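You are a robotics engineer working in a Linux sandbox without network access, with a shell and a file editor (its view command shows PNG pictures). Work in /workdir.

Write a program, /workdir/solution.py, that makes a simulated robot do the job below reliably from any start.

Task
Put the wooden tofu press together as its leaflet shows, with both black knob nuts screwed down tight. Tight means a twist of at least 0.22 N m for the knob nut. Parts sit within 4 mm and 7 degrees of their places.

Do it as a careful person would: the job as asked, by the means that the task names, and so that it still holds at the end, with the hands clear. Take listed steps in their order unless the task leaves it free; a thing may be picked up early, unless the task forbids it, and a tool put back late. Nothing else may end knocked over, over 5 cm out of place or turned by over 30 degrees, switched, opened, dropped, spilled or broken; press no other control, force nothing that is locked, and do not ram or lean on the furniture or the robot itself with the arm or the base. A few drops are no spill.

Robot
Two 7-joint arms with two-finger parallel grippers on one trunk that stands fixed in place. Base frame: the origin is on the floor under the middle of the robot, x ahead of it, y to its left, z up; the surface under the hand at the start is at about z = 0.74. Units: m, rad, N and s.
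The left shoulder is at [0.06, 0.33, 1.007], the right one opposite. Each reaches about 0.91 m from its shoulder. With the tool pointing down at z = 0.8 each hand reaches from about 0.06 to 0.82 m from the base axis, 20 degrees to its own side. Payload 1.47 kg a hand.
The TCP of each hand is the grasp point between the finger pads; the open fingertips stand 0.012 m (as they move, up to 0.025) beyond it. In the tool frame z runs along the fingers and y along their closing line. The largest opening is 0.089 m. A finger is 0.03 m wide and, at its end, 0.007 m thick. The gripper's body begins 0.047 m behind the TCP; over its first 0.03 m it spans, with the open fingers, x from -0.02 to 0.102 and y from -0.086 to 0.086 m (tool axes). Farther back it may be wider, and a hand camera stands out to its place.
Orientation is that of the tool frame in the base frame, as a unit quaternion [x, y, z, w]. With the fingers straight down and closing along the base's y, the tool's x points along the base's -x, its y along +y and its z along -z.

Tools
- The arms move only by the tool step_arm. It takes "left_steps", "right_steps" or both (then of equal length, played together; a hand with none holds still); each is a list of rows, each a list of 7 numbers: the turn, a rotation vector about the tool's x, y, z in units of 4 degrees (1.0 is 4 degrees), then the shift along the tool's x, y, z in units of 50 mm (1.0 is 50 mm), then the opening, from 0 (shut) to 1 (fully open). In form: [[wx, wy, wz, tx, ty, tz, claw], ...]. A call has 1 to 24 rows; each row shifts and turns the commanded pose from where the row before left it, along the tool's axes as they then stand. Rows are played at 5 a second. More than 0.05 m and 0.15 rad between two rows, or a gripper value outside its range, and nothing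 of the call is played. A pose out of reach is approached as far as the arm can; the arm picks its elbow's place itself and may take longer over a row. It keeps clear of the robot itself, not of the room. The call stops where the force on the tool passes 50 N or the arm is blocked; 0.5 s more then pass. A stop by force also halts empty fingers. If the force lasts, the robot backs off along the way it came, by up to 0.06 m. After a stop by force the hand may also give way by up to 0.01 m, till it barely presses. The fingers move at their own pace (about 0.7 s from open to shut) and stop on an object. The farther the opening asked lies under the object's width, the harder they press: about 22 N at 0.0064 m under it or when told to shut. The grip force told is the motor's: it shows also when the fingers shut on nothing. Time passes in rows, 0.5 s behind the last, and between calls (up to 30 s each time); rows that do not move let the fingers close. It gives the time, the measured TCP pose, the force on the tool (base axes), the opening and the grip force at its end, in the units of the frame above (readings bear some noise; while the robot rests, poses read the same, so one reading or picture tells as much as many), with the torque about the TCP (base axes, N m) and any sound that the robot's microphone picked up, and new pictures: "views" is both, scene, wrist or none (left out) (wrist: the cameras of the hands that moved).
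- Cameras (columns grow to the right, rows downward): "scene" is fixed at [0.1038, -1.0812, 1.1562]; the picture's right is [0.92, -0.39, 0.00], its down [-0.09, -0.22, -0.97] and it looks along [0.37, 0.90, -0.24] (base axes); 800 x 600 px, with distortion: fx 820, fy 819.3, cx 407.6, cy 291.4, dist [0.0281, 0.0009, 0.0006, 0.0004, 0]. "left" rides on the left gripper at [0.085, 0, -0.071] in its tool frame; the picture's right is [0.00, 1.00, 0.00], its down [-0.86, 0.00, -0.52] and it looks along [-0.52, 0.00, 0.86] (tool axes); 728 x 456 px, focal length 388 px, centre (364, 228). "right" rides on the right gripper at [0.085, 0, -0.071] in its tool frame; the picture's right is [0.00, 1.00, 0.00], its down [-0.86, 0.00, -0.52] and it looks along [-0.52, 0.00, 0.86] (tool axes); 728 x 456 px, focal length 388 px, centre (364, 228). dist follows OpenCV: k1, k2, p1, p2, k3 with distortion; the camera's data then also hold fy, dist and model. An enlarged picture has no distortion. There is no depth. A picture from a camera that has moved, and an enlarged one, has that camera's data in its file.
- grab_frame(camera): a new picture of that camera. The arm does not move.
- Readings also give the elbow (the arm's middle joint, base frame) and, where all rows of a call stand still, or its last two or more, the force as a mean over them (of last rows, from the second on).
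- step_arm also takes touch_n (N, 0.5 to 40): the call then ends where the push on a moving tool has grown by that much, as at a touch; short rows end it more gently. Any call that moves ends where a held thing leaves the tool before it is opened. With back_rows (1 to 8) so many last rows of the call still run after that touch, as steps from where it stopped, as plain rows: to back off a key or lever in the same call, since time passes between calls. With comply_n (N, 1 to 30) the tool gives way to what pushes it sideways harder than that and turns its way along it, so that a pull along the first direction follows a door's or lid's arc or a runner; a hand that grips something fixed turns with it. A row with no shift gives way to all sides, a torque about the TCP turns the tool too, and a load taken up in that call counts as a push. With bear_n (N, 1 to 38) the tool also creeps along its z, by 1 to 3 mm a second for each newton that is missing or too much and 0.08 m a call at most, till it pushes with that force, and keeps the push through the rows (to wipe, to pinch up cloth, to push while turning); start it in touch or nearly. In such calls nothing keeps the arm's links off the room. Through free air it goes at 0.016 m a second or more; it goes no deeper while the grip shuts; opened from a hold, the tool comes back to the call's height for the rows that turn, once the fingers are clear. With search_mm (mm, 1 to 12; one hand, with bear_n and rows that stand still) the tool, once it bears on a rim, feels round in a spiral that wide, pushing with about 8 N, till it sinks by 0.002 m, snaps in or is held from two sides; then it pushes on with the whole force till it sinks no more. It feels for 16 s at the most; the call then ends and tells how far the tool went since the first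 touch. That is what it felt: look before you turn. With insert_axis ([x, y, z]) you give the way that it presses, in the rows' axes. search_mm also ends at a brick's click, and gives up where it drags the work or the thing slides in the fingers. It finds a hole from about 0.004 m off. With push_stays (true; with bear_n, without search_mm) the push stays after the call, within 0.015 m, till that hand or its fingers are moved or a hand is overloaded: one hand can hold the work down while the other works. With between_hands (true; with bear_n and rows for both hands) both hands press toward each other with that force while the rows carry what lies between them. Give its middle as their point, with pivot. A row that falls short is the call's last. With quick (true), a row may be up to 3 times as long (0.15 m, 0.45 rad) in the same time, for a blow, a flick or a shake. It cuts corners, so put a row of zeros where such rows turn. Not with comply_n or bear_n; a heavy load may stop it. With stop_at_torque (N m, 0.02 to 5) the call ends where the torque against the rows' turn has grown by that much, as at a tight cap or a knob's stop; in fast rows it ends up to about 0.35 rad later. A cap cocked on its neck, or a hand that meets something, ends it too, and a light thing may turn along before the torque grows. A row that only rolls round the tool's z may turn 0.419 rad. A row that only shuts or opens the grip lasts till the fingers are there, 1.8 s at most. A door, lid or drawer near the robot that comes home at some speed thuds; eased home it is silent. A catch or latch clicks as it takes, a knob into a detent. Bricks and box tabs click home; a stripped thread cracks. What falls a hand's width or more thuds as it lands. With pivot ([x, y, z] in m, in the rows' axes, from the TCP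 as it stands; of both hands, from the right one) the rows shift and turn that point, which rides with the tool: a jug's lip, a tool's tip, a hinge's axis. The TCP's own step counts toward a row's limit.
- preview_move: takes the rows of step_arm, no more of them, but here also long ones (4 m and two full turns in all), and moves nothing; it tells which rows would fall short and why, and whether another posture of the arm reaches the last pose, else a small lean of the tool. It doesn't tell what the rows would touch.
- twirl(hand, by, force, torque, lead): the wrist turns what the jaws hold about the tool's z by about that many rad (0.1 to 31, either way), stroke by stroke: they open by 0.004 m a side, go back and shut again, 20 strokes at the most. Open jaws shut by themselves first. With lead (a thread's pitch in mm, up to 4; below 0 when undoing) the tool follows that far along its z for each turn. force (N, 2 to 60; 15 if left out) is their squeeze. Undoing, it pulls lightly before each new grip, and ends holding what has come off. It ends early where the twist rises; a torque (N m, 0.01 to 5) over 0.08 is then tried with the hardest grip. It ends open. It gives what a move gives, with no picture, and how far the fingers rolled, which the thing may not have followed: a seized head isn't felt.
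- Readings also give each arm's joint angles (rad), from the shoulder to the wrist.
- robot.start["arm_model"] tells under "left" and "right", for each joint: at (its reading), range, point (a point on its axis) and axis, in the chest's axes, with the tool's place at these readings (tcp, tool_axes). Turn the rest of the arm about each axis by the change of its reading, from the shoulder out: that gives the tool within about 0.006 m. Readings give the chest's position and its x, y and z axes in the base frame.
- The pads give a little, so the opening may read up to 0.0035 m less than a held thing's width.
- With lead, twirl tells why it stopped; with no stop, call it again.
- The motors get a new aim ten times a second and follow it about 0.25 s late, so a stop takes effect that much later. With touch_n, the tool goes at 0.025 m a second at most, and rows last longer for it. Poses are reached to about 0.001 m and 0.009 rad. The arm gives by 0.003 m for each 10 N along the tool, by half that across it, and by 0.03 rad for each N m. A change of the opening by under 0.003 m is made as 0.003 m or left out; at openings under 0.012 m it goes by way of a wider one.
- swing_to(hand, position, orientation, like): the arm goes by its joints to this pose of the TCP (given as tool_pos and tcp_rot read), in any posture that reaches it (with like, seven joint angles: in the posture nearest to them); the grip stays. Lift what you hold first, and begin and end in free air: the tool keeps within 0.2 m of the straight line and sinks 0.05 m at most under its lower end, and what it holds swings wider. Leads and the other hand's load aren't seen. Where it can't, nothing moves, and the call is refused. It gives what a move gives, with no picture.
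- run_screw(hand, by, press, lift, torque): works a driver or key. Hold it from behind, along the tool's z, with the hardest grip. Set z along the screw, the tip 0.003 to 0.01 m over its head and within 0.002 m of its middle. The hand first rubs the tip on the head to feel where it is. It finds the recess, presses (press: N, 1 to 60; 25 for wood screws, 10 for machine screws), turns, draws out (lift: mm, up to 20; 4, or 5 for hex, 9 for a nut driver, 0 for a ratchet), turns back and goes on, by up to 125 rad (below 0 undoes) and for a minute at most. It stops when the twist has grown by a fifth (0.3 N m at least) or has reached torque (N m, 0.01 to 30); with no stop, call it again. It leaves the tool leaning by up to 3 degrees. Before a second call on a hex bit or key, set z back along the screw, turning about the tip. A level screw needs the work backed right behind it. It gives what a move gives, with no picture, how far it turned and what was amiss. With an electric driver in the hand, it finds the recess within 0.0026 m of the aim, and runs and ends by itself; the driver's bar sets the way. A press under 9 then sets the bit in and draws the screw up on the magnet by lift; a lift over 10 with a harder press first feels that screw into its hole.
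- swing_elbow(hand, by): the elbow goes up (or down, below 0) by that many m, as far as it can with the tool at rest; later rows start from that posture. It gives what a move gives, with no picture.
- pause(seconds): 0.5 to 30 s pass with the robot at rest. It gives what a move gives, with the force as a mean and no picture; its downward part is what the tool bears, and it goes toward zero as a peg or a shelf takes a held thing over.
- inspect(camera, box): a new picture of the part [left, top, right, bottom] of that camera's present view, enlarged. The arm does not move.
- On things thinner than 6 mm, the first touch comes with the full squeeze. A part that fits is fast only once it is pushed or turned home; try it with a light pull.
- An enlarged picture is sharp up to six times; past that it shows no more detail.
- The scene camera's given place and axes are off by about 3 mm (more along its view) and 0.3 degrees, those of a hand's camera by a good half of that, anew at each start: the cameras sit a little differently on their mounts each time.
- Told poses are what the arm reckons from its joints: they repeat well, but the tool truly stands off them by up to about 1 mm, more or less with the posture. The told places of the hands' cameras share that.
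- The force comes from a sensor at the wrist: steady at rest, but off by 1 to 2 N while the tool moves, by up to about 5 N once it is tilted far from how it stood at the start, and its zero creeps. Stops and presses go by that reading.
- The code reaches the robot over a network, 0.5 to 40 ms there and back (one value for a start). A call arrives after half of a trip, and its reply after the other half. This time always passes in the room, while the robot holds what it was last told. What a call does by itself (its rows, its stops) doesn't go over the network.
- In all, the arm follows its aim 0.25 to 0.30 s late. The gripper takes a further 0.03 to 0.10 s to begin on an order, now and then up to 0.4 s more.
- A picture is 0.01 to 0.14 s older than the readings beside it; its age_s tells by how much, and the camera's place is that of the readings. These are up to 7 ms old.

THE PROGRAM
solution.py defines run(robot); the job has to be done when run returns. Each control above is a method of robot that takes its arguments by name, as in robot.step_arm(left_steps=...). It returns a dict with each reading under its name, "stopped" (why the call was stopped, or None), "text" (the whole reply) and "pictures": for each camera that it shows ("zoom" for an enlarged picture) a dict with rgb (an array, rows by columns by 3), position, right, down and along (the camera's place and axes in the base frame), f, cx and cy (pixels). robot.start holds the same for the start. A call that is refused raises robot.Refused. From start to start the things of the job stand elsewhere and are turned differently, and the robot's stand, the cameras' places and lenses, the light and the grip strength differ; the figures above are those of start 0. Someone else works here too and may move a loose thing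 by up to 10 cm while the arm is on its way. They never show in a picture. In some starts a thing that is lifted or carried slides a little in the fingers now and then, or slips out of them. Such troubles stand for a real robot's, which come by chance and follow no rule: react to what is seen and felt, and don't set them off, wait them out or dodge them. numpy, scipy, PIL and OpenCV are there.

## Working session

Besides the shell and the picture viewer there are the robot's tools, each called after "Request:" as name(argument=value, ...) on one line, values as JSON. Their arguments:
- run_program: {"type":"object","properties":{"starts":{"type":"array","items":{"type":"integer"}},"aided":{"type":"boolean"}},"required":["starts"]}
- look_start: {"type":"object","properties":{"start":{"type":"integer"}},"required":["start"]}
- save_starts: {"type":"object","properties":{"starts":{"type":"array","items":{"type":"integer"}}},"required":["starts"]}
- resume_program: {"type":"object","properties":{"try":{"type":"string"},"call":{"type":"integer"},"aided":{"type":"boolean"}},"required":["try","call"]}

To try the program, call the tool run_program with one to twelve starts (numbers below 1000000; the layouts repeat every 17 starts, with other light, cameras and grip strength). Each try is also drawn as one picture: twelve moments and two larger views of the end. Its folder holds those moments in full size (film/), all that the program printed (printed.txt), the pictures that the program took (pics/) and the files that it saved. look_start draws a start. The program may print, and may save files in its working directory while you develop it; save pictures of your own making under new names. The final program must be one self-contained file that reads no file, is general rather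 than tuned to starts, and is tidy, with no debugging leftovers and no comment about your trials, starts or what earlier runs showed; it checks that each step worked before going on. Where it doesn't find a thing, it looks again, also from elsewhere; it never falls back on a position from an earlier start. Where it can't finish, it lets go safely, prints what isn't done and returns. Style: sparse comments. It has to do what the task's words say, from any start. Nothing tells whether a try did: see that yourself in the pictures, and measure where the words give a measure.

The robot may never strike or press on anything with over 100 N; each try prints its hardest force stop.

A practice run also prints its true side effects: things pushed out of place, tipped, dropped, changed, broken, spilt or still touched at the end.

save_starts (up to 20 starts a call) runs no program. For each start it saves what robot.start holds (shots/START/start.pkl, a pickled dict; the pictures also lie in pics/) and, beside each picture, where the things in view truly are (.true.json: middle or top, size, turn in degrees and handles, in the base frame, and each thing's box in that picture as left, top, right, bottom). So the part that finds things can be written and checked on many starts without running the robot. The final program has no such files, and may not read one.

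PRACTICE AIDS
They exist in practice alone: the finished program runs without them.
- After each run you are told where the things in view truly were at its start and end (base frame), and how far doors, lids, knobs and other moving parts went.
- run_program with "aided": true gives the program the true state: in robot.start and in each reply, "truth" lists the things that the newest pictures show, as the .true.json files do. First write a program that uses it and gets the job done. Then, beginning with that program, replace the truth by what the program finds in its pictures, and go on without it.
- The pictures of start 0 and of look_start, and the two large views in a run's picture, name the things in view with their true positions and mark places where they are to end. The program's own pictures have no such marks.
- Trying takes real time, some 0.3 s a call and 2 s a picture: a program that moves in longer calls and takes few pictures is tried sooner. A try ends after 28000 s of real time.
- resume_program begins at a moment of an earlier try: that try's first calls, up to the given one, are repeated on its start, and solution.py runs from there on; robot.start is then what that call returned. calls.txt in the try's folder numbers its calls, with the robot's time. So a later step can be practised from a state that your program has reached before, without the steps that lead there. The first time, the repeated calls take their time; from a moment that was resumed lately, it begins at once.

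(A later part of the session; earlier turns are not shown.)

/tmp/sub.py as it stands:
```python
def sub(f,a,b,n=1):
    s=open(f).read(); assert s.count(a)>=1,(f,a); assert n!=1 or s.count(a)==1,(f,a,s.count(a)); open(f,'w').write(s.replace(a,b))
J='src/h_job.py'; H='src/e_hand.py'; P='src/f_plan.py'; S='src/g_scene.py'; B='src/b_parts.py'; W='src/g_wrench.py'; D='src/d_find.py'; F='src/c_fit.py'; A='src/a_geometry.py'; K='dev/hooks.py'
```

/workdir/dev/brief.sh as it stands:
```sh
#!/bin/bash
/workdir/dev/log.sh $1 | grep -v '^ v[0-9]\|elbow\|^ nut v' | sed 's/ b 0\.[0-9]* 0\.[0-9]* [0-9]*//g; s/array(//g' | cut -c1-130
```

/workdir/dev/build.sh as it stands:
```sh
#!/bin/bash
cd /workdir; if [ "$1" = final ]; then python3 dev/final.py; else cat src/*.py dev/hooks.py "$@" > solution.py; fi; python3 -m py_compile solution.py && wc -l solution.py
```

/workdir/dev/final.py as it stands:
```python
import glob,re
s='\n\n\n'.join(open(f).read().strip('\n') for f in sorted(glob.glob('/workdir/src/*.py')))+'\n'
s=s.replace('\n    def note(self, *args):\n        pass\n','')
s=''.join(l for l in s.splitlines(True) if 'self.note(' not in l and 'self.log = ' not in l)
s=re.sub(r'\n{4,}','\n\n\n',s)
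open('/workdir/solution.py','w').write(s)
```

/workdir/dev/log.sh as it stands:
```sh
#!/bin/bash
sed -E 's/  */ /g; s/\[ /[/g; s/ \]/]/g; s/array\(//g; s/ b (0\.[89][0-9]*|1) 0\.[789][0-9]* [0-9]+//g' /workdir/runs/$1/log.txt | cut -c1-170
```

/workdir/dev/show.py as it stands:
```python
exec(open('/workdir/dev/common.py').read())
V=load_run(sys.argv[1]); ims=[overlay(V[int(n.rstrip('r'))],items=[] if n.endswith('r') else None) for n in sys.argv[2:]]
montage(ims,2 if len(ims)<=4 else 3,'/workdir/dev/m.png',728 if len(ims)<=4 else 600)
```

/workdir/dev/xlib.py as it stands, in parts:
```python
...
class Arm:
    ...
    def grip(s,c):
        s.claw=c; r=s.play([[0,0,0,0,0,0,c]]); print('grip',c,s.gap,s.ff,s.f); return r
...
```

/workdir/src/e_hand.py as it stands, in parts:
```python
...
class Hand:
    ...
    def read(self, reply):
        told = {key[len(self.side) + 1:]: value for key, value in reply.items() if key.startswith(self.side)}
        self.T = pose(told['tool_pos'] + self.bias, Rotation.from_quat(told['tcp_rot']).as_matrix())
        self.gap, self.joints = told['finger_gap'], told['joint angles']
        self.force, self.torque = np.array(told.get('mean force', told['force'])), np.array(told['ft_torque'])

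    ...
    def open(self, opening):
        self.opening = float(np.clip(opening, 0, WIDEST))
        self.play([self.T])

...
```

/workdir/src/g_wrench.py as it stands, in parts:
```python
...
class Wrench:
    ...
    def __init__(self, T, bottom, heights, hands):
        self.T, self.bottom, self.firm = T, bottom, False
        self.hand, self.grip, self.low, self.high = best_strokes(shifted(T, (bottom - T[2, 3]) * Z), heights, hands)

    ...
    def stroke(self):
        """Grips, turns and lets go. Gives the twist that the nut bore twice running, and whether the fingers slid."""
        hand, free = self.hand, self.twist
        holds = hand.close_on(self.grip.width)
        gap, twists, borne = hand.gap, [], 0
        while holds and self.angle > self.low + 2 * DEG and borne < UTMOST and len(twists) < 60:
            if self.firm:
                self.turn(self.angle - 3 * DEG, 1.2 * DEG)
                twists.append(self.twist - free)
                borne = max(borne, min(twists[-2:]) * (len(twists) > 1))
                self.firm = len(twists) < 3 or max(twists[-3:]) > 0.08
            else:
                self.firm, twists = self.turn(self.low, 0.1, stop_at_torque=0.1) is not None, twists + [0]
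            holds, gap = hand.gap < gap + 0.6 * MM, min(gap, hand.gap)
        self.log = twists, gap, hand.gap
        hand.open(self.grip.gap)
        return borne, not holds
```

```bash
cd /workdir; python3 - <<'E'
exec(open('/tmp/sub.py').read())
sub(W,'''        self.T, self.bottom, self.firm = T, bottom, False
''','''        self.T, self.bottom, self.firm, self.last_twist = T, bottom, False, 0
''')
sub(W,'''hand.gap, [], 0''','''hand.gap, [self.last_twist], 0''')
sub(W,'''                borne = max(borne, min(twists[-2:]) * (len(twists) > 1))
                self.firm = len(twists) < 3 or max(twists[-3:]) > 0.08
''','''                borne = max(borne, min(twists[-2:]))
                self.firm = len(twists) < 4 or max(twists[-3:]) > 0.08
''')
sub(W,'''        hand.open(self.grip.gap)
        return borne''','''        self.last_twist = twists[-1] * (len(twists) > 1)
        hand.open(self.grip.gap)
        return borne''')
E
sed -n '36,60p' src/g_wrench.py; dev/build.sh
```

```text
        self.T = self.T @ flat_pose(0, 0, self.angle - start, lead * (self.angle - start))
        return stopped

    def stroke(self):
        """Grips, turns and lets go. Gives the twist that the nut bore twice running, and whether the fingers slid."""
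        hand, free = self.hand, self.twist
        holds = hand.close_on(self.grip.width)
        gap, twists, borne = hand.gap, [self.last_twist], 0
        while holds and self.angle > self.low + 2 * DEG and borne < UTMOST and len(twists) < 60:
            if self.firm:
                self.turn(self.angle - 3 * DEG, 1.2 * DEG)
                twists.append(self.twist - free)
                borne = max(borne, min(twists[-2:]))
                self.firm = len(twists) < 4 or max(twists[-3:]) > 0.08
            else:
                self.firm, twists = self.turn(self.low, 0.1, stop_at_torque=0.1) is not None, twists + [0]
            holds, gap = hand.gap < gap + 0.6 * MM, min(gap, hand.gap)
        self.log = twists, gap, hand.gap
        self.last_twist = twists[-1] * (len(twists) > 1)
        hand.open(self.grip.gap)
        return borne, not holds
2355 solution.py
```

Request:
run_program(starts=[87,92,93,94,95,96,97,98])

```text
start 87: the program ran to its end; ended at 1387 s after 742 calls; force stops 0; side effects: none; picture: runs/069_start87/film.png
truly, at the start (base frame, m): tofu press base middle [0.652, 0.057, 0.811], turned -92.0 degrees; ribbed drain board middle [0.487, 0.345, 0.749], turned 19.0 degrees; grooved side board middle [0.67, 0.302, 0.779], turned -88.0 degrees; end board middle [0.623, 0.251, 0.774], turned -88.0 degrees; grooved side board middle [0.718, 0.303, 0.779], turned -88.0 degrees; end board middle [0.621, 0.351, 0.774], turned -88.0 degrees; pressing lid middle [0.441, -0.071, 0.767], turned 100.0 degrees; round pressing block middle [0.437, 0.112, 0.753], turned 47.0 degrees; stop sleeve middle [0.678, -0.183, 0.79], turned 100.0 degrees; stop sleeve middle [0.688, -0.246, 0.79], turned 100.0 degrees; cross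 bar middle [0.519, 0.094, 0.749], turned 92.0 degrees; knob nut middle [0.537, -0.077, 0.749], turned 102.0 degrees; knob nut middle [0.519, -0.274, 0.749], turned -23.0 degrees; baked mooncake middle [0.527, -0.395, 0.761], turned -100.0 degrees; green peg stand middle [0.683, -0.214, 0.755], turned -80.0 degrees; cooling board middle [0.572, -0.395, 0.745], turned -90.0 degrees
truly, at the end (base frame, m): tofu press base middle [0.649, 0.062, 0.811], turned -93.0 degrees; grooved side board middle [0.685, 0.06, 0.785], turned -93.0 degrees; end board middle [0.646, -0.003, 0.79], turned -3.0 degrees; grooved side board middle [0.612, 0.063, 0.785], turned 87.0 degrees; end board middle [0.652, 0.127, 0.79], turned -2.0 degrees; pressing lid middle [0.649, 0.061, 0.804], turned 87.0 degrees; round pressing block middle [0.648, 0.061, 0.831], turned 89.0 degrees; stop sleeve middle [0.643, -0.043, 0.804], turned 81.0 degrees; stop sleeve middle [0.654, 0.168, 0.804], turned 114.0 degrees; cross bar middle [0.649, 0.063, 0.854], turned 87.0 degrees; knob nut middle [0.654, 0.167, 0.872], turned 131.0 degrees; knob nut middle [0.643, -0.043, 0.872], turned 132.0 degrees; silver divider middle [0.567, 0.585, 0.784], turned -90.0 degrees; red gift box left front ear middle [0.452, -0.557, 0.741], turned to -0.0 degrees (shut 90.0, open 0.0); silver divider middle [0.602, 0.585, 0.784], turned -90.0 degrees; red gift box front wall middle [0.451, -0.67, 0.741], turned to 0.0 degrees (shut 90.0, open 0.0)
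truly, parts that move: red gift box left front ear turns from 90 (shut) to 0 (open) degrees: -0 at the start, -0 to -0 on the way, -0 at the end; red gift box front wall turns from 90 (shut) to 0 (open) degrees: 0 at the start, 0 to 0 on the way, 0 at the end; red gift box left wall top turns from 90 (shut) to 0 (open) degrees: 0 at the start, 0 to 0 on the way, 0 at the end
The press is together and both knob nuts are tight.

start 92: the program ran to its end; ended at 1554 s after 861 calls; force stops 0; side effects: none; picture: runs/069_start92/film.png
truly, at the start (base frame, m): tofu press base middle [0.703, 0.058, 0.811], turned -113.0 degrees; ribbed drain board middle [0.512, 0.337, 0.749], turned -101.0 degrees; grooved side board middle [0.725, 0.309, 0.779], turned -87.0 degrees; end board middle [0.679, 0.256, 0.774], turned -87.0 degrees; grooved side board middle [0.773, 0.311, 0.779], turned -87.0 degrees; end board middle [0.675, 0.356, 0.774], turned -87.0 degrees; pressing lid middle [0.523, -0.17, 0.767], turned 65.0 degrees; round pressing block middle [0.886, -0.25, 0.753], turned 101.0 degrees; stop sleeve middle [0.732, -0.152, 0.79], turned 95.0 degrees; stop sleeve middle [0.738, -0.216, 0.79], turned 95.0 degrees; cross bar middle [0.547, 0.133, 0.749], turned 91.0 degrees; knob nut middle [0.611, -0.238, 0.749], turned 100.0 degrees; knob nut middle [0.77, -0.303, 0.749], turned 173.0 degrees; silver divider middle [0.617, 0.585, 0.784], turned -90.0 degrees; silver divider middle [0.652, 0.585, 0.784], turned -90.0 degrees; copper divider middle [0.687, 0.585, 0.784], turned -90.0 degrees
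truly, at the end (base frame, m): tofu press base middle [0.695, 0.062, 0.811], turned -111.0 degrees; grooved side board middle [0.662, 0.075, 0.785], turned 69.0 degrees; end board middle [0.672, 0.001, 0.79], turned 159.0 degrees; grooved side board middle [0.729, 0.049, 0.785], turned -111.0 degrees; end board middle [0.718, 0.122, 0.79], turned 159.0 degrees; pressing lid middle [0.696, 0.061, 0.804], turned 69.0 degrees; round pressing block middle [0.696, 0.062, 0.831], turned 156.0 degrees; stop sleeve middle [0.733, 0.16, 0.804], turned 60.0 degrees; stop sleeve middle [0.658, -0.035, 0.804], turned 120.0 degrees; cross bar middle [0.696, 0.063, 0.854], turned 69.0 degrees; knob nut middle [0.733, 0.161, 0.872], turned 22.0 degrees; knob nut middle [0.658, -0.036, 0.872], turned 97.0 degrees; red gift box left front ear middle [0.502, -0.557, 0.741], turned to -0.0 degrees (shut 90.0, open 0.0); silver divider middle [0.617, 0.585, 0.784], turned -90.0 degrees; red gift box front wall middle [0.501, -0.67, 0.741], turned to 0.0 degrees (shut 90.0, open 0.0); silver divider middle [0.652, 0.585, 0.784], turned -90.0 degrees
truly, parts that move: red gift box left front ear turns from 90 (shut) to 0 (open) degrees: -0 at the start, -0 to -0 on the way, -0 at the end; red gift box front wall turns from 90 (shut) to 0 (open) degrees: 0 at the start, 0 to 0 on the way, 0 at the end; red gift box left wall top turns from 90 (shut) to 0 (open) degrees: 0 at the start, 0 to 0 on the way, 0 at the end; red gift box left inner wall turns from 90 (shut) to 0 (open) degrees: 0 at the start, 0 to 0 on the way, 0 at the end
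The press is together and both knob nuts are tight.

start 93: the program ran to its end; ended at 1574 s after 779 calls; force stops 0; side effects: none; picture: runs/069_start93/film.png
truly, at the start (base frame, m): tofu press base middle [0.659, 0.034, 0.811], turned -78.0 degrees; ribbed drain board middle [0.5, 0.332, 0.749], turned 43.0 degrees; grooved side board middle [0.662, 0.288, 0.779], turned -103.0 degrees; end board middle [0.604, 0.25, 0.774], turned -103.0 degrees; grooved side board middle [0.709, 0.277, 0.779], turned -103.0 degrees; end board middle [0.627, 0.348, 0.774], turned -103.0 degrees; pressing lid middle [0.479, -0.237, 0.767], turned 90.0 degrees; round pressing block middle [0.428, -0.1, 0.753], turned -172.0 degrees; stop sleeve middle [0.602, -0.154, 0.79], turned 96.0 degrees; stop sleeve middle [0.609, -0.218, 0.79], turned 96.0 degrees; cross bar middle [0.482, 0.123, 0.749], turned -90.0 degrees; knob nut middle [0.527, -0.047, 0.749], turned -179.0 degrees; knob nut middle [0.691, -0.226, 0.749], turned 132.0 degrees; baked mooncake middle [0.527, -0.395, 0.761], turned -100.0 degrees; green peg stand middle [0.606, -0.186, 0.755], turned -84.0 degrees; cooling board middle [0.572, -0.395, 0.745], turned -90.0 degrees
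truly, at the end (base frame, m): tofu press base middle [0.651, 0.035, 0.811], turned -79.0 degrees; grooved side board middle [0.687, 0.042, 0.785], turned -79.0 degrees; end board middle [0.664, -0.028, 0.79], turned 11.0 degrees; grooved side board middle [0.616, 0.028, 0.785], turned 101.0 degrees; end board middle [0.639, 0.099, 0.79], turned 11.0 degrees; pressing lid middle [0.653, 0.035, 0.804], turned 101.0 degrees; round pressing block middle [0.653, 0.035, 0.831], turned -101.0 degrees; stop sleeve middle [0.631, 0.138, 0.804], turned 34.0 degrees; stop sleeve middle [0.671, -0.068, 0.804], turned 124.0 degrees; cross bar middle [0.651, 0.036, 0.854], turned 101.0 degrees; knob nut middle [0.631, 0.138, 0.872], turned -157.0 degrees; knob nut middle [0.671, -0.068, 0.872], turned -102.0 degrees; silver divider middle [0.567, 0.585, 0.784], turned -90.0 degrees; silver divider middle [0.602, 0.585, 0.784], turned -90.0 degrees; baked mooncake middle [0.527, -0.395, 0.761], turned -100.0 degrees; copper divider middle [0.637, 0.585, 0.784], turned -90.0 degrees
The press is together and both knob nuts are tight.

start 94: the program ran to its end; ended at 1479 s after 753 calls; force stops 0; side effects: none; picture: runs/069_start94/film.png
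truly, at the start (base frame, m): tofu press base middle [0.686, 0.08, 0.811], turned 87.0 degrees; ribbed drain board middle [0.486, 0.346, 0.749], turned -106.0 degrees; grooved side board middle [0.668, 0.339, 0.779], turned -104.0 degrees; end board middle [0.609, 0.303, 0.774], turned -104.0 degrees; grooved side board middle [0.715, 0.327, 0.779], turned -104.0 degrees; end board middle [0.634, 0.399, 0.774], turned -104.0 degrees; pressing lid middle [0.562, -0.213, 0.767], turned 151.0 degrees; round pressing block middle [0.84, -0.168, 0.753], turned 91.0 degrees; stop sleeve middle [0.692, -0.113, 0.79], turned 76.0 degrees; stop sleeve middle [0.676, -0.175, 0.79], turned 76.0 degrees; cross bar middle [0.524, 0.08, 0.749], turned -67.0 degrees; knob nut middle [0.516, -0.074, 0.749], turned -101.0 degrees; knob nut middle [0.74, -0.266, 0.749], turned -158.0 degrees; baked mooncake middle [0.527, -0.345, 0.761], turned -100.0 degrees; cooling board middle [0.572, -0.345, 0.745], turned -90.0 degrees; green tea mooncake middle [0.617, -0.345, 0.761], turned -75.0 degrees
truly, at the end (base frame, m): tofu press base middle [0.684, 0.085, 0.811], turned 84.0 degrees; grooved side board middle [0.72, 0.082, 0.785], turned -96.0 degrees; end board middle [0.676, 0.02, 0.79], turned 174.0 degrees; grooved side board middle [0.648, 0.089, 0.785], turned 84.0 degrees; end board middle [0.69, 0.15, 0.79], turned 174.0 degrees; pressing lid middle [0.684, 0.085, 0.804], turned 84.0 degrees; round pressing block middle [0.685, 0.086, 0.831], turned 70.0 degrees; stop sleeve middle [0.695, 0.19, 0.804], turned 39.0 degrees; stop sleeve middle [0.673, -0.019, 0.804], turned -171.0 degrees; cross bar middle [0.684, 0.085, 0.854], turned 84.0 degrees; knob nut middle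 [0.695, 0.19, 0.872], turned -73.0 degrees; knob nut middle [0.672, -0.019, 0.872], turned -146.0 degrees; red gift box left front ear middle [0.451, -0.507, 0.741], turned to -0.0 degrees (shut 90.0, open 0.0); silver divider middle [0.567, 0.635, 0.784], turned -90.0 degrees; red gift box front wall middle [0.451, -0.62, 0.741], turned to 0.0 degrees (shut 90.0, open 0.0); silver divider middle [0.602, 0.635, 0.784], turned -90.0 degrees
truly, parts that move: red gift box left front ear turns from 90 (shut) to 0 (open) degrees: -0 at the start, -0 to -0 on the way, -0 at the end; red gift box front wall turns from 90 (shut) to 0 (open) degrees: 0 at the start, 0 to 0 on the way, 0 at the end
The press is together and both knob nuts are tight.

start 95: the program ran to its end; ended at 1666 s after 982 calls; force stops 0; side effects: none; picture: runs/069_start95/film.png
truly, at the start (base frame, m): tofu press base middle [0.696, 0.151, 0.811], turned 2.0 degrees; ribbed drain board middle [0.535, 0.366, 0.749], turned 2.0 degrees; grooved side board middle [0.691, 0.361, 0.779], turned -98.0 degrees; end board middle [0.637, 0.318, 0.774], turned -98.0 degrees; grooved side board middle [0.739, 0.355, 0.779], turned -98.0 degrees; end board middle [0.651, 0.417, 0.774], turned -98.0 degrees; pressing lid middle [0.562, -0.16, 0.767], turned 117.0 degrees; round pressing block middle [0.63, -0.038, 0.753], turned -3.0 degrees; stop sleeve middle [0.753, -0.133, 0.79], turned 97.0 degrees; stop sleeve middle [0.761, -0.197, 0.79], turned 97.0 degrees; cross bar middle [0.5, 0.192, 0.749], turned -81.0 degrees; knob nut middle [0.667, -0.186, 0.749], turned 29.0 degrees; knob nut middle [0.809, -0.064, 0.749], turned 115.0 degrees; baked mooncake middle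 [0.577, -0.345, 0.761], turned -100.0 degrees; green drying rack middle [0.691, 0.361, 0.751], turned -98.0 degrees
truly, at the end (base frame, m): tofu press base middle [0.689, 0.167, 0.811], turned 3.0 degrees; grooved side board middle [0.688, 0.203, 0.785], turned 3.0 degrees; end board middle [0.624, 0.163, 0.79], turned -87.0 degrees; grooved side board middle [0.691, 0.131, 0.785], turned -177.0 degrees; end board middle [0.754, 0.17, 0.79], turned -88.0 degrees; pressing lid middle [0.69, 0.166, 0.804], turned 3.0 degrees; round pressing block middle [0.691, 0.167, 0.831], turned 15.0 degrees; stop sleeve middle [0.794, 0.173, 0.804], turned 124.0 degrees; stop sleeve middle [0.584, 0.161, 0.804], turned 176.0 degrees; cross bar middle [0.688, 0.167, 0.854], turned -177.0 degrees; knob nut middle [0.584, 0.162, 0.872], turned 152.0 degrees; knob nut middle [0.794, 0.173, 0.872], turned 45.0 degrees; red gift box left front ear middle [0.501, -0.507, 0.741], turned to -0.0 degrees (shut 90.0, open 0.0); red gift box front wall middle [0.501, -0.62, 0.741], turned to 0.0 degrees (shut 90.0, open 0.0); silver divider middle [0.617, 0.635, 0.784], turned -90.0 degrees; red gift box left outer wall middle [0.585, -0.501, 0.741], turned to -0.0 degrees (shut 90.0, open 0.0)
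truly, parts that move: red gift box left front ear turns from 90 (shut) to 0 (open) degrees: -0 at the start, -0 to -0 on the way, -0 at the end; red gift box front wall turns from 90 (shut) to 0 (open) degrees: 0 at the start, 0 to 0 on the way, 0 at the end; red gift box left outer wall turns from 90 (shut) to 0 (open) degrees: -0 at the start, -0 to -0 on the way, -0 at the end; red gift box left inner wall turns from 90 (shut) to 0 (open) degrees: 0 at the start, 0 to 0 on the way, 0 at the end
Trouble: the lid is not where it was seen
The press is together and both knob nuts are tight.

start 96: the program ran to its end; ended at 1409 s after 779 calls; force stops 0; side effects: none; picture: runs/069_start96/film.png
truly, at the start (base frame, m): tofu press base middle [0.522, 0.145, 0.811], turned 97.0 degrees; ribbed drain board middle [0.424, 0.386, 0.749], turned -141.0 degrees; grooved side board middle [0.587, 0.401, 0.779], turned -102.0 degrees; end board middle [0.53, 0.362, 0.774], turned -102.0 degrees; grooved side board middle [0.634, 0.392, 0.779], turned -102.0 degrees; end board middle [0.55, 0.46, 0.774], turned -102.0 degrees; pressing lid middle [0.351, -0.063, 0.767], turned -86.0 degrees; round pressing block middle [0.648, 0.08, 0.753], turned -123.0 degrees; stop sleeve middle [0.483, -0.095, 0.79], turned 111.0 degrees; stop sleeve middle [0.506, -0.155, 0.79], turned 111.0 degrees; cross bar middle [0.339, 0.169, 0.749], turned -82.0 degrees; knob nut middle [0.342, -0.208, 0.749], turned 135.0 degrees; knob nut middle [0.719, -0.143, 0.749], turned 168.0 degrees; green peg stand middle [0.494, -0.125, 0.755], turned -69.0 degrees; baked mooncake middle [0.427, -0.295, 0.761], turned -100.0 degrees; green tea mooncake middle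 [0.517, -0.295, 0.761], turned -75.0 degrees
truly, at the end (base frame, m): tofu press base middle [0.515, 0.147, 0.811], turned 96.0 degrees; grooved side board middle [0.551, 0.152, 0.785], turned -84.0 degrees; end board middle [0.522, 0.083, 0.79], turned -174.0 degrees; grooved side board middle [0.479, 0.143, 0.785], turned 97.0 degrees; end board middle [0.508, 0.212, 0.79], turned -174.0 degrees; pressing lid middle [0.516, 0.147, 0.804], turned -84.0 degrees; round pressing block middle [0.515, 0.146, 0.831], turned 65.0 degrees; stop sleeve middle [0.504, 0.252, 0.804], turned 177.0 degrees; stop sleeve middle [0.527, 0.043, 0.804], turned 133.0 degrees; cross bar middle [0.515, 0.147, 0.854], turned 96.0 degrees; knob nut middle [0.503, 0.252, 0.872], turned 107.0 degrees; knob nut middle [0.527, 0.043, 0.872], turned -87.0 degrees; silver divider middle [0.467, 0.685, 0.784], turned -90.0 degrees; silver divider middle [0.502, 0.685, 0.784], turned -90.0 degrees; red gift box left outer wall middle [0.435, -0.451, 0.741], turned to -0.0 degrees (shut 90.0, open 0.0); copper divider middle [0.537, 0.685, 0.784], turned -90.0 degrees
truly, parts that move: red gift box left outer wall turns from 90 (shut) to 0 (open) degrees: -0 at the start, -0 to -0 on the way, -0 at the end; red gift box left wall top turns from 90 (shut) to 0 (open) degrees: 0 at the start, 0 to 0 on the way, 0 at the end; red gift box front wall turns from 90 (shut) to 0 (open) degrees: 0 at the start, 0 to 0 on the way, 0 at the end; red gift box left inner wall turns from 90 (shut) to 0 (open) degrees: 0 at the start, 0 to 0 on the way, 0 at the end
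The press is together and both knob nuts are tight.

start 97: the program ran to its end; ended at 1586 s after 795 calls; force stops 0; side effects: none; picture: runs/069_start97/film.png
truly, at the start (base frame, m): tofu press base middle [0.647, 0.065, 0.811], turned -83.0 degrees; ribbed drain board middle [0.477, 0.359, 0.749], turned -60.0 degrees; grooved side board middle [0.676, 0.316, 0.779], turned -99.0 degrees; end board middle [0.621, 0.274, 0.774], turned -99.0 degrees; grooved side board middle [0.723, 0.308, 0.779], turned -99.0 degrees; end board middle [0.636, 0.373, 0.774], turned -99.0 degrees; pressing lid middle [0.55, -0.231, 0.767], turned -77.0 degrees; round pressing block middle [0.652, -0.307, 0.753], turned 79.0 degrees; stop sleeve middle [0.653, -0.142, 0.79], turned 109.0 degrees; stop sleeve middle [0.673, -0.202, 0.79], turned 109.0 degrees; cross bar middle [0.483, 0.127, 0.749], turned 117.0 degrees; knob nut middle [0.749, -0.298, 0.749], turned -41.0 degrees; knob nut middle [0.433, -0.208, 0.749], turned 179.0 degrees; green drying rack middle [0.676, 0.316, 0.751], turned -99.0 degrees; baked mooncake middle [0.527, -0.395, 0.761], turned -100.0 degrees; green peg stand middle [0.663, -0.172, 0.755], turned -71.0 degrees
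truly, at the end (base frame, m): tofu press base middle [0.643, 0.067, 0.811], turned -85.0 degrees; grooved side board middle [0.607, 0.063, 0.785], turned 95.0 degrees; end board middle [0.649, 0.001, 0.79], turned 5.0 degrees; grooved side board middle [0.679, 0.069, 0.785], turned -85.0 degrees; end board middle [0.638, 0.131, 0.79], turned -175.0 degrees; pressing lid middle [0.644, 0.067, 0.804], turned -85.0 degrees; round pressing block middle [0.644, 0.067, 0.831], turned -171.0 degrees; stop sleeve middle [0.635, 0.171, 0.804], turned 101.0 degrees; stop sleeve middle [0.653, -0.039, 0.804], turned 129.0 degrees; cross bar middle [0.643, 0.067, 0.854], turned -85.0 degrees; knob nut middle [0.653, -0.038, 0.872], turned -103.0 degrees; knob nut middle [0.634, 0.171, 0.872], turned 19.0 degrees; silver divider middle [0.567, 0.585, 0.784], turned -90.0 degrees; silver divider middle [0.602, 0.585, 0.784], turned -90.0 degrees; baked mooncake middle [0.527, -0.395, 0.761], turned -100.0 degrees; red gift box left inner wall middle [0.535, -0.49, 0.741], turned to 0.0 degrees (shut 90.0, open 0.0)
truly, parts that move: red gift box left inner wall turns from 90 (shut) to 0 (open) degrees: 0 at the start, 0 to 0 on the way, 0 at the end
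Trouble: the side board slipped out of the fingers
The press is together and both knob nuts are tight.

start 98: the program ran to its end; ended at 1729 s after 950 calls; force stops 0; side effects: none; picture: runs/069_start98/film.png
truly, at the start (base frame, m): tofu press base middle [0.596, 0.055, 0.811], turned -101.0 degrees; ribbed drain board middle [0.472, 0.346, 0.749], turned 167.0 degrees; grooved side board middle [0.65, 0.306, 0.779], turned -101.0 degrees; end board middle [0.593, 0.266, 0.774], turned -101.0 degrees; grooved side board middle [0.697, 0.296, 0.779], turned -101.0 degrees; end board middle [0.613, 0.364, 0.774], turned -101.0 degrees; pressing lid middle [0.47, -0.187, 0.767], turned -152.0 degrees; round pressing block middle [0.873, -0.106, 0.753], turned -142.0 degrees; stop sleeve middle [0.627, -0.17, 0.79], turned 98.0 degrees; stop sleeve middle [0.636, -0.234, 0.79], turned 98.0 degrees; cross bar middle [0.473, 0.07, 0.749], turned -91.0 degrees; knob nut middle [0.476, -0.095, 0.749], turned -176.0 degrees; knob nut middle [0.432, -0.341, 0.749], turned 70.0 degrees; green drying rack middle [0.65, 0.306, 0.751], turned -101.0 degrees; baked mooncake middle [0.527, -0.395, 0.761], turned -100.0 degrees; cooling board middle [0.572, -0.395, 0.745], turned -90.0 degrees
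truly, at the end (base frame, m): tofu press base middle [0.589, 0.059, 0.811], turned -100.0 degrees; grooved side board middle [0.553, 0.065, 0.785], turned 80.0 degrees; end board middle [0.577, -0.005, 0.79], turned -10.0 degrees; grooved side board middle [0.624, 0.052, 0.785], turned -100.0 degrees; end board middle [0.601, 0.122, 0.79], turned -10.0 degrees; pressing lid middle [0.589, 0.059, 0.804], turned 80.0 degrees; round pressing block middle [0.588, 0.059, 0.831], turned 149.0 degrees; stop sleeve middle [0.57, -0.044, 0.804], turned 102.0 degrees; stop sleeve middle [0.608, 0.163, 0.804], turned 148.0 degrees; cross bar middle [0.589, 0.059, 0.854], turned 80.0 degrees; knob nut middle [0.607, 0.162, 0.872], turned 152.0 degrees; knob nut middle [0.57, -0.044, 0.872], turned -177.0 degrees; silver divider middle [0.567, 0.585, 0.784], turned -90.0 degrees; red gift box left front ear middle [0.452, -0.557, 0.741], turned to -0.0 degrees (shut 90.0, open 0.0); silver divider middle [0.602, 0.585, 0.784], turned -90.0 degrees; red gift box front wall middle [0.451, -0.67, 0.741], turned to 0.0 degrees (shut 90.0, open 0.0)
truly, parts that move: red gift box left front ear turns from 90 (shut) to 0 (open) degrees: -0 at the start, -0 to -0 on the way, -0 at the end; red gift box front wall turns from 90 (shut) to 0 (open) degrees: 0 at the start, 0 to 0 on the way, 0 at the end; red gift box left wall top turns from 90 (shut) to 0 (open) degrees: 0 at the start, 0 to 0 on the way, 0 at the end; red gift box left inner wall turns from 90 (shut) to 0 (open) degrees: 0 at the start, 0 to 0 on the way, 0 at the end
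Trouble: the drain board does not go in
The press is together and both knob nuts are tight.
```

```bash
cd /workdir; dev/brief.sh 069_start98 | grep -v spots | head -50; for s in 87 92 93 94 95 96 97 98; do echo == $s; dev/log.sh 069_start$s | grep "^ nut v" | grep -v "| 0.00 0 0 g\|| 0.00 [0-9]* 0 g" | sed 's/^ nut v[0-9]* //; s/\[.*\] //' | cut -c1-110; done
```

```text
 h 0.71 h 0.91
@82
PLAN drain board [472.59 345.47 749.] 0 left cost 2.9 tilt 0 lean 0 tip [22. 0. 11.]
 refined v12 drain board 0.81 [1.8 -0.39 0.51] gap 0.0508 F28.3 side 0.85 [-4. 0.4 0.8]
 landed 4.0 [-1.4, 0.5, 4.3] [36.3, -7.8, -0.1] 2.7
 retry [0.0, -0.8, 0.0] side 0.66 [1.4 0.5 0.8]
 landed 4.2 [-1.3, 0.4, 4.2] [45.7, -3.4, -0.1] 2.8
 retry [-0.1, -2.1, 0.0] side 0.65 [1. 0.4 0.9]
 landed 3.8 [-0.8, 0.3, 3.8] [45.7, -10.5, -0.2] 3.2
 retry [0.1, -3.3, 0.0] side 0.64 [2.7 0.6 1.6]
 landed 4.0 [-1.0, 0.3, 4.0] [60.1, -24.3, -0.3] 1.5
 retry [-1.0, -4.3, 0.0] side 0.65 [1.5 0.4 0.7]
 landed 3.6 [-0.8, 0.5, 3.4] [42.3, -22.4, -0.2] 3.6 down 3.0
 retry [1.2, -0.0, 0.0] side 0.66 [1.4 0.5 0.9]
 landed 3.4 [-0.6, 0.2, 4.1] [46.7, 29.3, -0.1] 2.5
 retry [2.0, -1.0, 0.0] side 0.65 [0.4 0.3 0.7]
 landed 3.9 [-1.1, 0.2, 4.2] [46.5, 3.4, -0.2] 2.8
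 retry [1.6, -2.2, 0.0]
Trouble: the drain board does not go in
@286
PLAN drain board [466. 310. 749.] 0 left cost 2.9 tilt 0 lean 0 tip [22. 0. 11.]
 refined v37 drain board 0.94 [-0.04 -0.23 -0.5] gap 0.0508 F27.6 side 0.89 [-0.3 0.2 0.9]
 IN drai0 v40 0.91 n356 [-0. -0.4 -1.5] [0. 0. 0.]
@323
PLAN side board [696.49 296.48 779.] 0 left cost 0.7 tilt 10 lean 0 tip [14. 0. 38.]
 refined v41 side board 0.95 [0.25 0.45 0.4] gap 0.0121 F27.7 side 0.87 [0.7 0.1 -0.5]
 IN side0 v44 0.95 n126 [-0.1 0.1 2.] [-0. -0.2 -0.1]
@353
PLAN side board [649.07 305.43 779.] 1 left cost 0.7 tilt 10 lean 0 tip [14. 0. 38.]
 refined v45 side board 0.96 [0.78 0.42 0.21] gap 0.0121 F28.0 side 0.81 [3.3 -0.4 -0.6]
 IN side1 v48 0.97 n200 [0.4 -1.2 1.4] [-1.8 0.3 0.3]
@384
PLAN end board [592.15 265.86 774.] 0 left cost 4.6 tilt 30 lean 0 tip [-6. 0. 34.]
 refined v49 end board 0.93 [-1.42 -0.23 -0.07] gap 0.0099 F27.9 side 0.82 [5.1 0.1 -2.2]
 IN end 0 v52 0.92 n160 [-0.2 -0.2 3.4] [-0.5 -0. 0.5]
@412
PLAN end board [612.04 362.96 774.] 1 left cost 7.2 tilt 25 lean 0 tip [0. 0. 34.]
 refined v53 end board 0.93 [-1.44 0.41 1.21] gap 0.0099 F28.0 side 0.83 [3.5 0.9 -0.6]
 IN end 1 v56 0.87 n166 [-0.8 0.6 3.5] [-0.6 0.1 0.4]
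@440
PLAN lid [470.31 -187.49 765.] 0 right cost 1.1 tilt 0 lean 0 tip [0. 0. 16.]
 refined v57 lid 0.89 [-0.1 0.38 0.02] gap 0.048 F28.4 side 0.69 [-0.3 -0.1 1.5]
 IN lid0 v60 0.83 n156 [-0.1 -0.7 0.3] [1.4 -0.2 -0.3]
@478
PLAN pressing block [873.42 -105.02 753.] 0 right cost 8.3 tilt 40 lean 0 tip [-5. 0. 19.]
 refined v61 pressing block 0.97 [0.54 0.91 0.]
 IN pres0 v64 0.83 n84 [-0. -0.4 -0.1] [-0.2 -0.1 0.]
@509
PLAN sleeve [626.8 -170.04 790.5] 0 right cost 2.6 tilt 5 lean 0 tip [0. 0. 57.]
 refined v65 sleeve 0.94 [0.14 -0.39 0.] gap 0.0196 F28.2
== 87
0.89 z122.7 t6.0 | 0.41 slip 0 0 10 12 14 18 24 28 27 35 41 43 g32.7
0.92 z122.4 t6.1 | 0.38 slip 43 38 51 g32.7
0.89 z122.4 t6.0 | 0.47 0 0 6 9 16 15 7 21 28 31 37 47 52 g32.7
0.90 z122.5 t6.1 | 0.49 slip 52 49 g32.7
== 92
0.89 z122.8 t6.0 | 0.53 0 15 10 19 19 25 28 29 37 39 53 54 g32.8
0.84 z122.8 t6.1 | 0.48 54 48 g32.8
0.90 z122.9 t6.0 | 0.46 0 0 11 14 18 21 25 22 26 41 47 38 50 46 g32.8
0.93 z122.8 t6.1 | 0.46 46 48 g32.8
== 93
0.88 z122.9 t6.0 | 0.47 0 0 15 19 20 24 27 35 31 36 49 47 g32.8
0.89 z123.0 t6.1 | 0.47 47 54 g32.8
0.86 z123.0 t6.0 | 0.55 0 0 5 9 7 17 19 19 30 27 37 44 42 55 55 g32.8
0.89 z123.0 t6.1 | 0.46 55 40 64 46 g32.8
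== 94
0.89 z122.4 t6.0 | 0.57 0 0 13 12 16 23 20 30 33 38 42 51 45 57 62 g32.8
0.85 z122.4 t6.1 | 0.57 62 57 g32.8
0.89 z122.7 t6.0 | 0.50 0 0 7 10 13 13 22 19 28 35 36 44 50 54 g32.8
0.88 z122.5 t6.1 | 0.45 slip 54 45 42 42 41 g32.8
== 95
0.85 z122.8 t6.0 | 0.48 0 0 7 6 0 19 18 19 34 28 41 48 50 g32.8
0.87 z122.6 t6.1 | 0.50 50 52 g32.8
0.82 z122.8 t6.0 | 0.50 0 0 10 13 16 16 24 27 27 43 46 44 50 60 g32.8
0.81 z123.8 t6.1 | 0.41 slip 60 41 49 38 g32.8
== 96
0.86 z122.9 t6.0 | 0.49 0 0 9 13 14 24 29 30 35 44 39 49 54 g32.8
0.89 z122.7 t6.1 | 0.52 54 52 g32.8
0.88 z123.3 t6.0 | 0.49 0 0 9 14 15 18 20 24 22 30 32 35 49 57 g32.8
0.94 z122.7 t6.1 | 0.57 57 60 g32.8
== 97
0.85 z122.9 t6.0 | 0.45 0 0 10 5 14 24 21 29 35 36 45 50 g32.7
0.90 z122.7 t6.1 | 0.50 50 57 g32.7
0.89 z123.0 t6.0 | 0.50 slip 0 0 7 8 10 9 16 16 22 22 34 38 40 50 51 g32.7
0.93 z122.8 t6.1 | 0.42 slip 51 42 48 g32.7
== 98
0.87 z122.6 t6.0 | 0.46 0 0 8 10 12 19 24 20 29 32 38 46 51 g32.8
0.84 z122.6 t6.1 | 0.51 51 52 g32.8
0.81 z122.8 t6.0 | 0.47 0 0 6 15 15 30 34 30 40 47 54 g32.8
0.88 z122.7 t6.1 | 0.54 54 54 g32.8
```

```bash
cd /workdir; head -24 runs/069_start98/log.txt | sed -E 's/  */ /g' | cut -c1-220; grep -A8 "@286" runs/069_start98/log.txt | sed -E 's/  */ /g' | cut -c1-220; python3 dev/show.py 069_start98 13 15 17 39
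```

```text
 h 0.71 h 0.91
@82
PLAN drain board [472.59 345.47 749. ] 0 left cost 2.9 tilt 0 lean 0 tip [22. 0. 11.]
 refined v12 drain board 0.81 [ 1.8 -0.39 0.51] gap 0.0508 F28.3 b 0.83 0.81 212 side 0.85 [-4. 0.4 0.8]
 v13 0.76 0.75 0.75 0.76 [-0.4 -0.1 -1. 0.5] b 0.83 0.81 213 m 10
 v14 0.78 0.77 0.79 0.79 [-0.4 -0.1 -1.1 0.5] b 0.92 0.91 162 m 7 b 0.9 0.89 182 m 2.3 b 0.94 0.91 162 m 2.9 mouth 4.1!
 landed 4.0 [-1.4, 0.5, 4.3] [36.3, -7.8, -0.1] 2.7
 retry [0.0, -0.8, 0.0] b 0.89 0.8 194 side 0.66 [1.4 0.5 0.8]
 v17 0.88 0.88 0.87 0.88 [-0.2 -0.2 -1.4 0.3] b 0.9 0.8 194 m 13
 v18 0.88 0.88 0.88 0.88 [-0.3 -0.2 -1.4 0.3] b 0.85 0.87 181 m 1.2 mouth 4.2!
 landed 4.2 [-1.3, 0.4, 4.2] [45.7, -3.4, -0.1] 2.8
 retry [-0.1, -2.1, 0.0] b 0.83 0.81 191 side 0.65 [1. 0.4 0.9]
 v19 0.87 0.87 0.87 0.87 [-0.3 -0.2 -1.3 0.3] b 0.83 0.77 209 m 15
 v20 0.88 0.88 0.88 0.88 [-0.3 -0.2 -1.3 0.3] b 0.91 0.89 181 m 0.3 mouth 3.9!
 landed 3.8 [-0.8, 0.3, 3.8] [45.7, -10.5, -0.2] 3.2
 retry [0.1, -3.3, 0.0] b 0.84 0.79 191 side 0.64 [2.7 0.6 1.6]
 v21 0.76 0.76 0.77 0.77 [-0.3 -0.2 -1.3 0.3] b 0.85 0.79 212 m 16
 v22 0.80 0.79 0.79 0.80 [-0.3 -0.2 -1.3 0.3] b 0.93 0.92 164 m 0.55 mouth 4.1!
 landed 4.0 [-1.0, 0.3, 4.0] [60.1, -24.3, -0.3] 1.5
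 retry [-1.0, -4.3, 0.0] b 0.81 0.79 209 side 0.65 [1.5 0.4 0.7]
 v23 0.85 0.85 0.85 0.85 [-0.3 -0.2 -1.2 0.3] b 0.83 0.79 208 m 18
 v24 0.85 0.85 0.86 0.86 [-0.3 -0.2 -1.2 0.3] b 0.92 0.89 183 m 2.5 b 0.94 0.92 162 m 1.4 mouth 3.8!
 landed 3.6 [-0.8, 0.5, 3.4] [42.3, -22.4, -0.2] 3.6 down 3.0
 retry [1.2, -0.0, 0.0] b 0.84 0.8 193 side 0.66 [1.4 0.5 0.9]
@286
PLAN drain board [466. 310. 749.] 0 left cost 2.9 tilt 0 lean 0 tip [22. 0. 11.]
 refined v37 drain board 0.94 [-0.04 -0.23 -0.5 ] gap 0.0508 F27.6 b 0.84 0.82 201 side 0.89 [-0.3 0.2 0.9]
 v38 0.85 0.86 0.86 0.86 [-0.4 -0.1 -0.9 0.1] b 0.85 0.82 209 m 13
 v39 0.85 0.84 0.85 0.85 [-0.3 -0.2 -0.9 0. ] b 0.94 0.93 179 m 0.55 mouth 1.0 down -0.6 b 0.92 0.89 288
 IN drai0 v40 0.91 n356 [-0. -0.4 -1.5] [0. 0. 0.]
@323
PLAN side board [696.49 296.48 779. ] 0 left cost 0.7 tilt 10 lean 0 tip [14. 0. 38.]
 refined v41 side board 0.95 [0.25 0.45 0.4 ] gap 0.0121 F27.7 b 0.9 0.92 263 side 0.87 [ 0.7 0.1 -0.5]
```

View /workdir/dev/m.png

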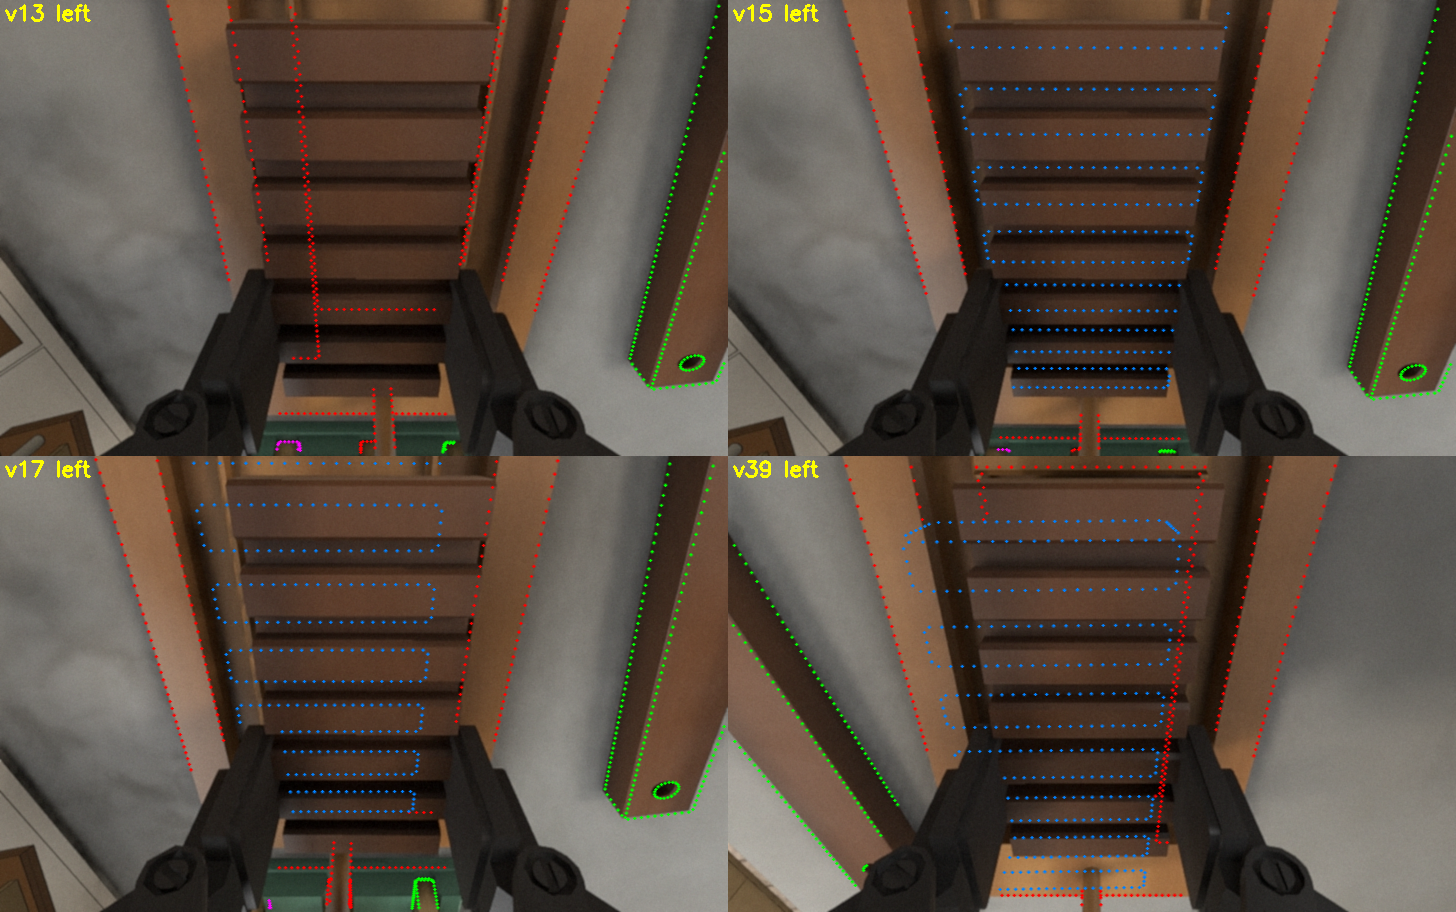

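```bash
cd /workdir; dev/build.sh final; mkdir -p old/src_v9; cp src/*.py old/src_v9/; cp solution.py old/final_v9.py; diff old/final_v7.py solution.py; awk 'length>120' solution.py | wc -l; grep -n "#" solution.py | grep -v -- "-----"; grep -n "self.log\|note(\|pickle\|import os\|truth" solution.py
```

```text
2198 solution.py
1224c1224
< def best_drag(thing, heights, bare, hands):
---
> def best_drag(thing, heights, bare, hands, useless):
1235a1236
>         crowded += 10 * sum(max(unit(by) @ unit(way), 0) for way in useless)
1508c1509
<     def collides(self, thing, T):
---
>     def collides(self, thing, T, *without):
1510c1511
<         return any(shape.holds(apply(inv(S) @ T, skin), -3 * MM) for shape, S in self.shapes(thing))
---
>         return any(shape.holds(apply(inv(S) @ T, skin), -3 * MM) for shape, S in self.shapes(thing, *without))
1572c1573,1574
<             possible = not self.collides(thing, T) or self.seat_of(kind, T) in self.free_seats(kind)
---
>             doubtful = [t for t in self.parts() if t.seat is None and t.kind is not kind and fitted.score > CERTAIN]
>             possible = not self.collides(thing, T, *doubtful) or self.seat_of(kind, T) in self.free_seats(kind)
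1638c1640
<         self.T, self.bottom, self.firm = T, bottom, False
---
>         self.T, self.bottom, self.firm, self.last_twist = T, bottom, False, 0
1669c1671
<         gap, twists, borne = hand.gap, [], 0
---
>         gap, twists, borne = hand.gap, [self.last_twist], 0
1674,1675c1676,1677
<                 borne = max(borne, min(twists[-2:]) * (len(twists) > 1))
<                 self.firm = len(twists) < 3 or max(twists[-3:]) > 0.08
---
>                 borne = max(borne, min(twists[-2:]))
>                 self.firm = len(twists) < 4 or max(twists[-3:]) > 0.08
1678a1681
>         self.last_twist = twists[-1] * (len(twists) > 1)
1695c1698
<         self.surveyed, self.lost = False, []
---
>         self.surveyed, self.lost, self.drags = False, [], []
1819c1822
<         for thing in [thing for thing in scene.parts() if thing.seat is None and not thing.found]:
---
>         for thing in [t for t in scene.parts() if t.seat is None and not (t.found and scene.on_base(t.middle))]:
1823c1826
<             if merit < LIKELY:
---
>             if merit < (FAINT if thing.found else LIKELY):
2048c2051,2053
<             drag = best_drag(thing, scene.heights(thing), scene.bare, self.hands)
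---
>             useless = [by if (thing.middle - start) @ by < by @ by / 2 else -by  # it didn't follow, or it came that way
>                        for kind, start, by in self.drags if kind is thing.kind]
>             drag = best_drag(thing, scene.heights(thing), scene.bare, self.hands, useless)
2060a2066
>         self.drags.append((thing.kind, thing.middle, by))
0
219:# The parts: origin in the middle of the underside, x along the part, z up.
1062:MARGINS = ((2, 2), (4, 3), (8, 4), (14, 5))  # mm sideways and downward
1124:        if deepest < 20 * MM:  # only a corner of the pads finds room on a thin part
1633:TIGHT, UTMOST = 0.27, 0.45  # the twist that a nut has to bear, and the most that it is given
1700:    # moving about and looking
1842:    # taking and placing
1923:        if kind not in (SLEEVE, NUT):  # from the side, these don't stand out
1963:        if kind in (END, BAR):  # these slide the last bit by themselves
2051:            useless = [by if (thing.middle - start) @ by < by @ by / 2 else -by  # it didn't follow, or it came that way
2106:    # screwing down
2139:    # the whole job
```

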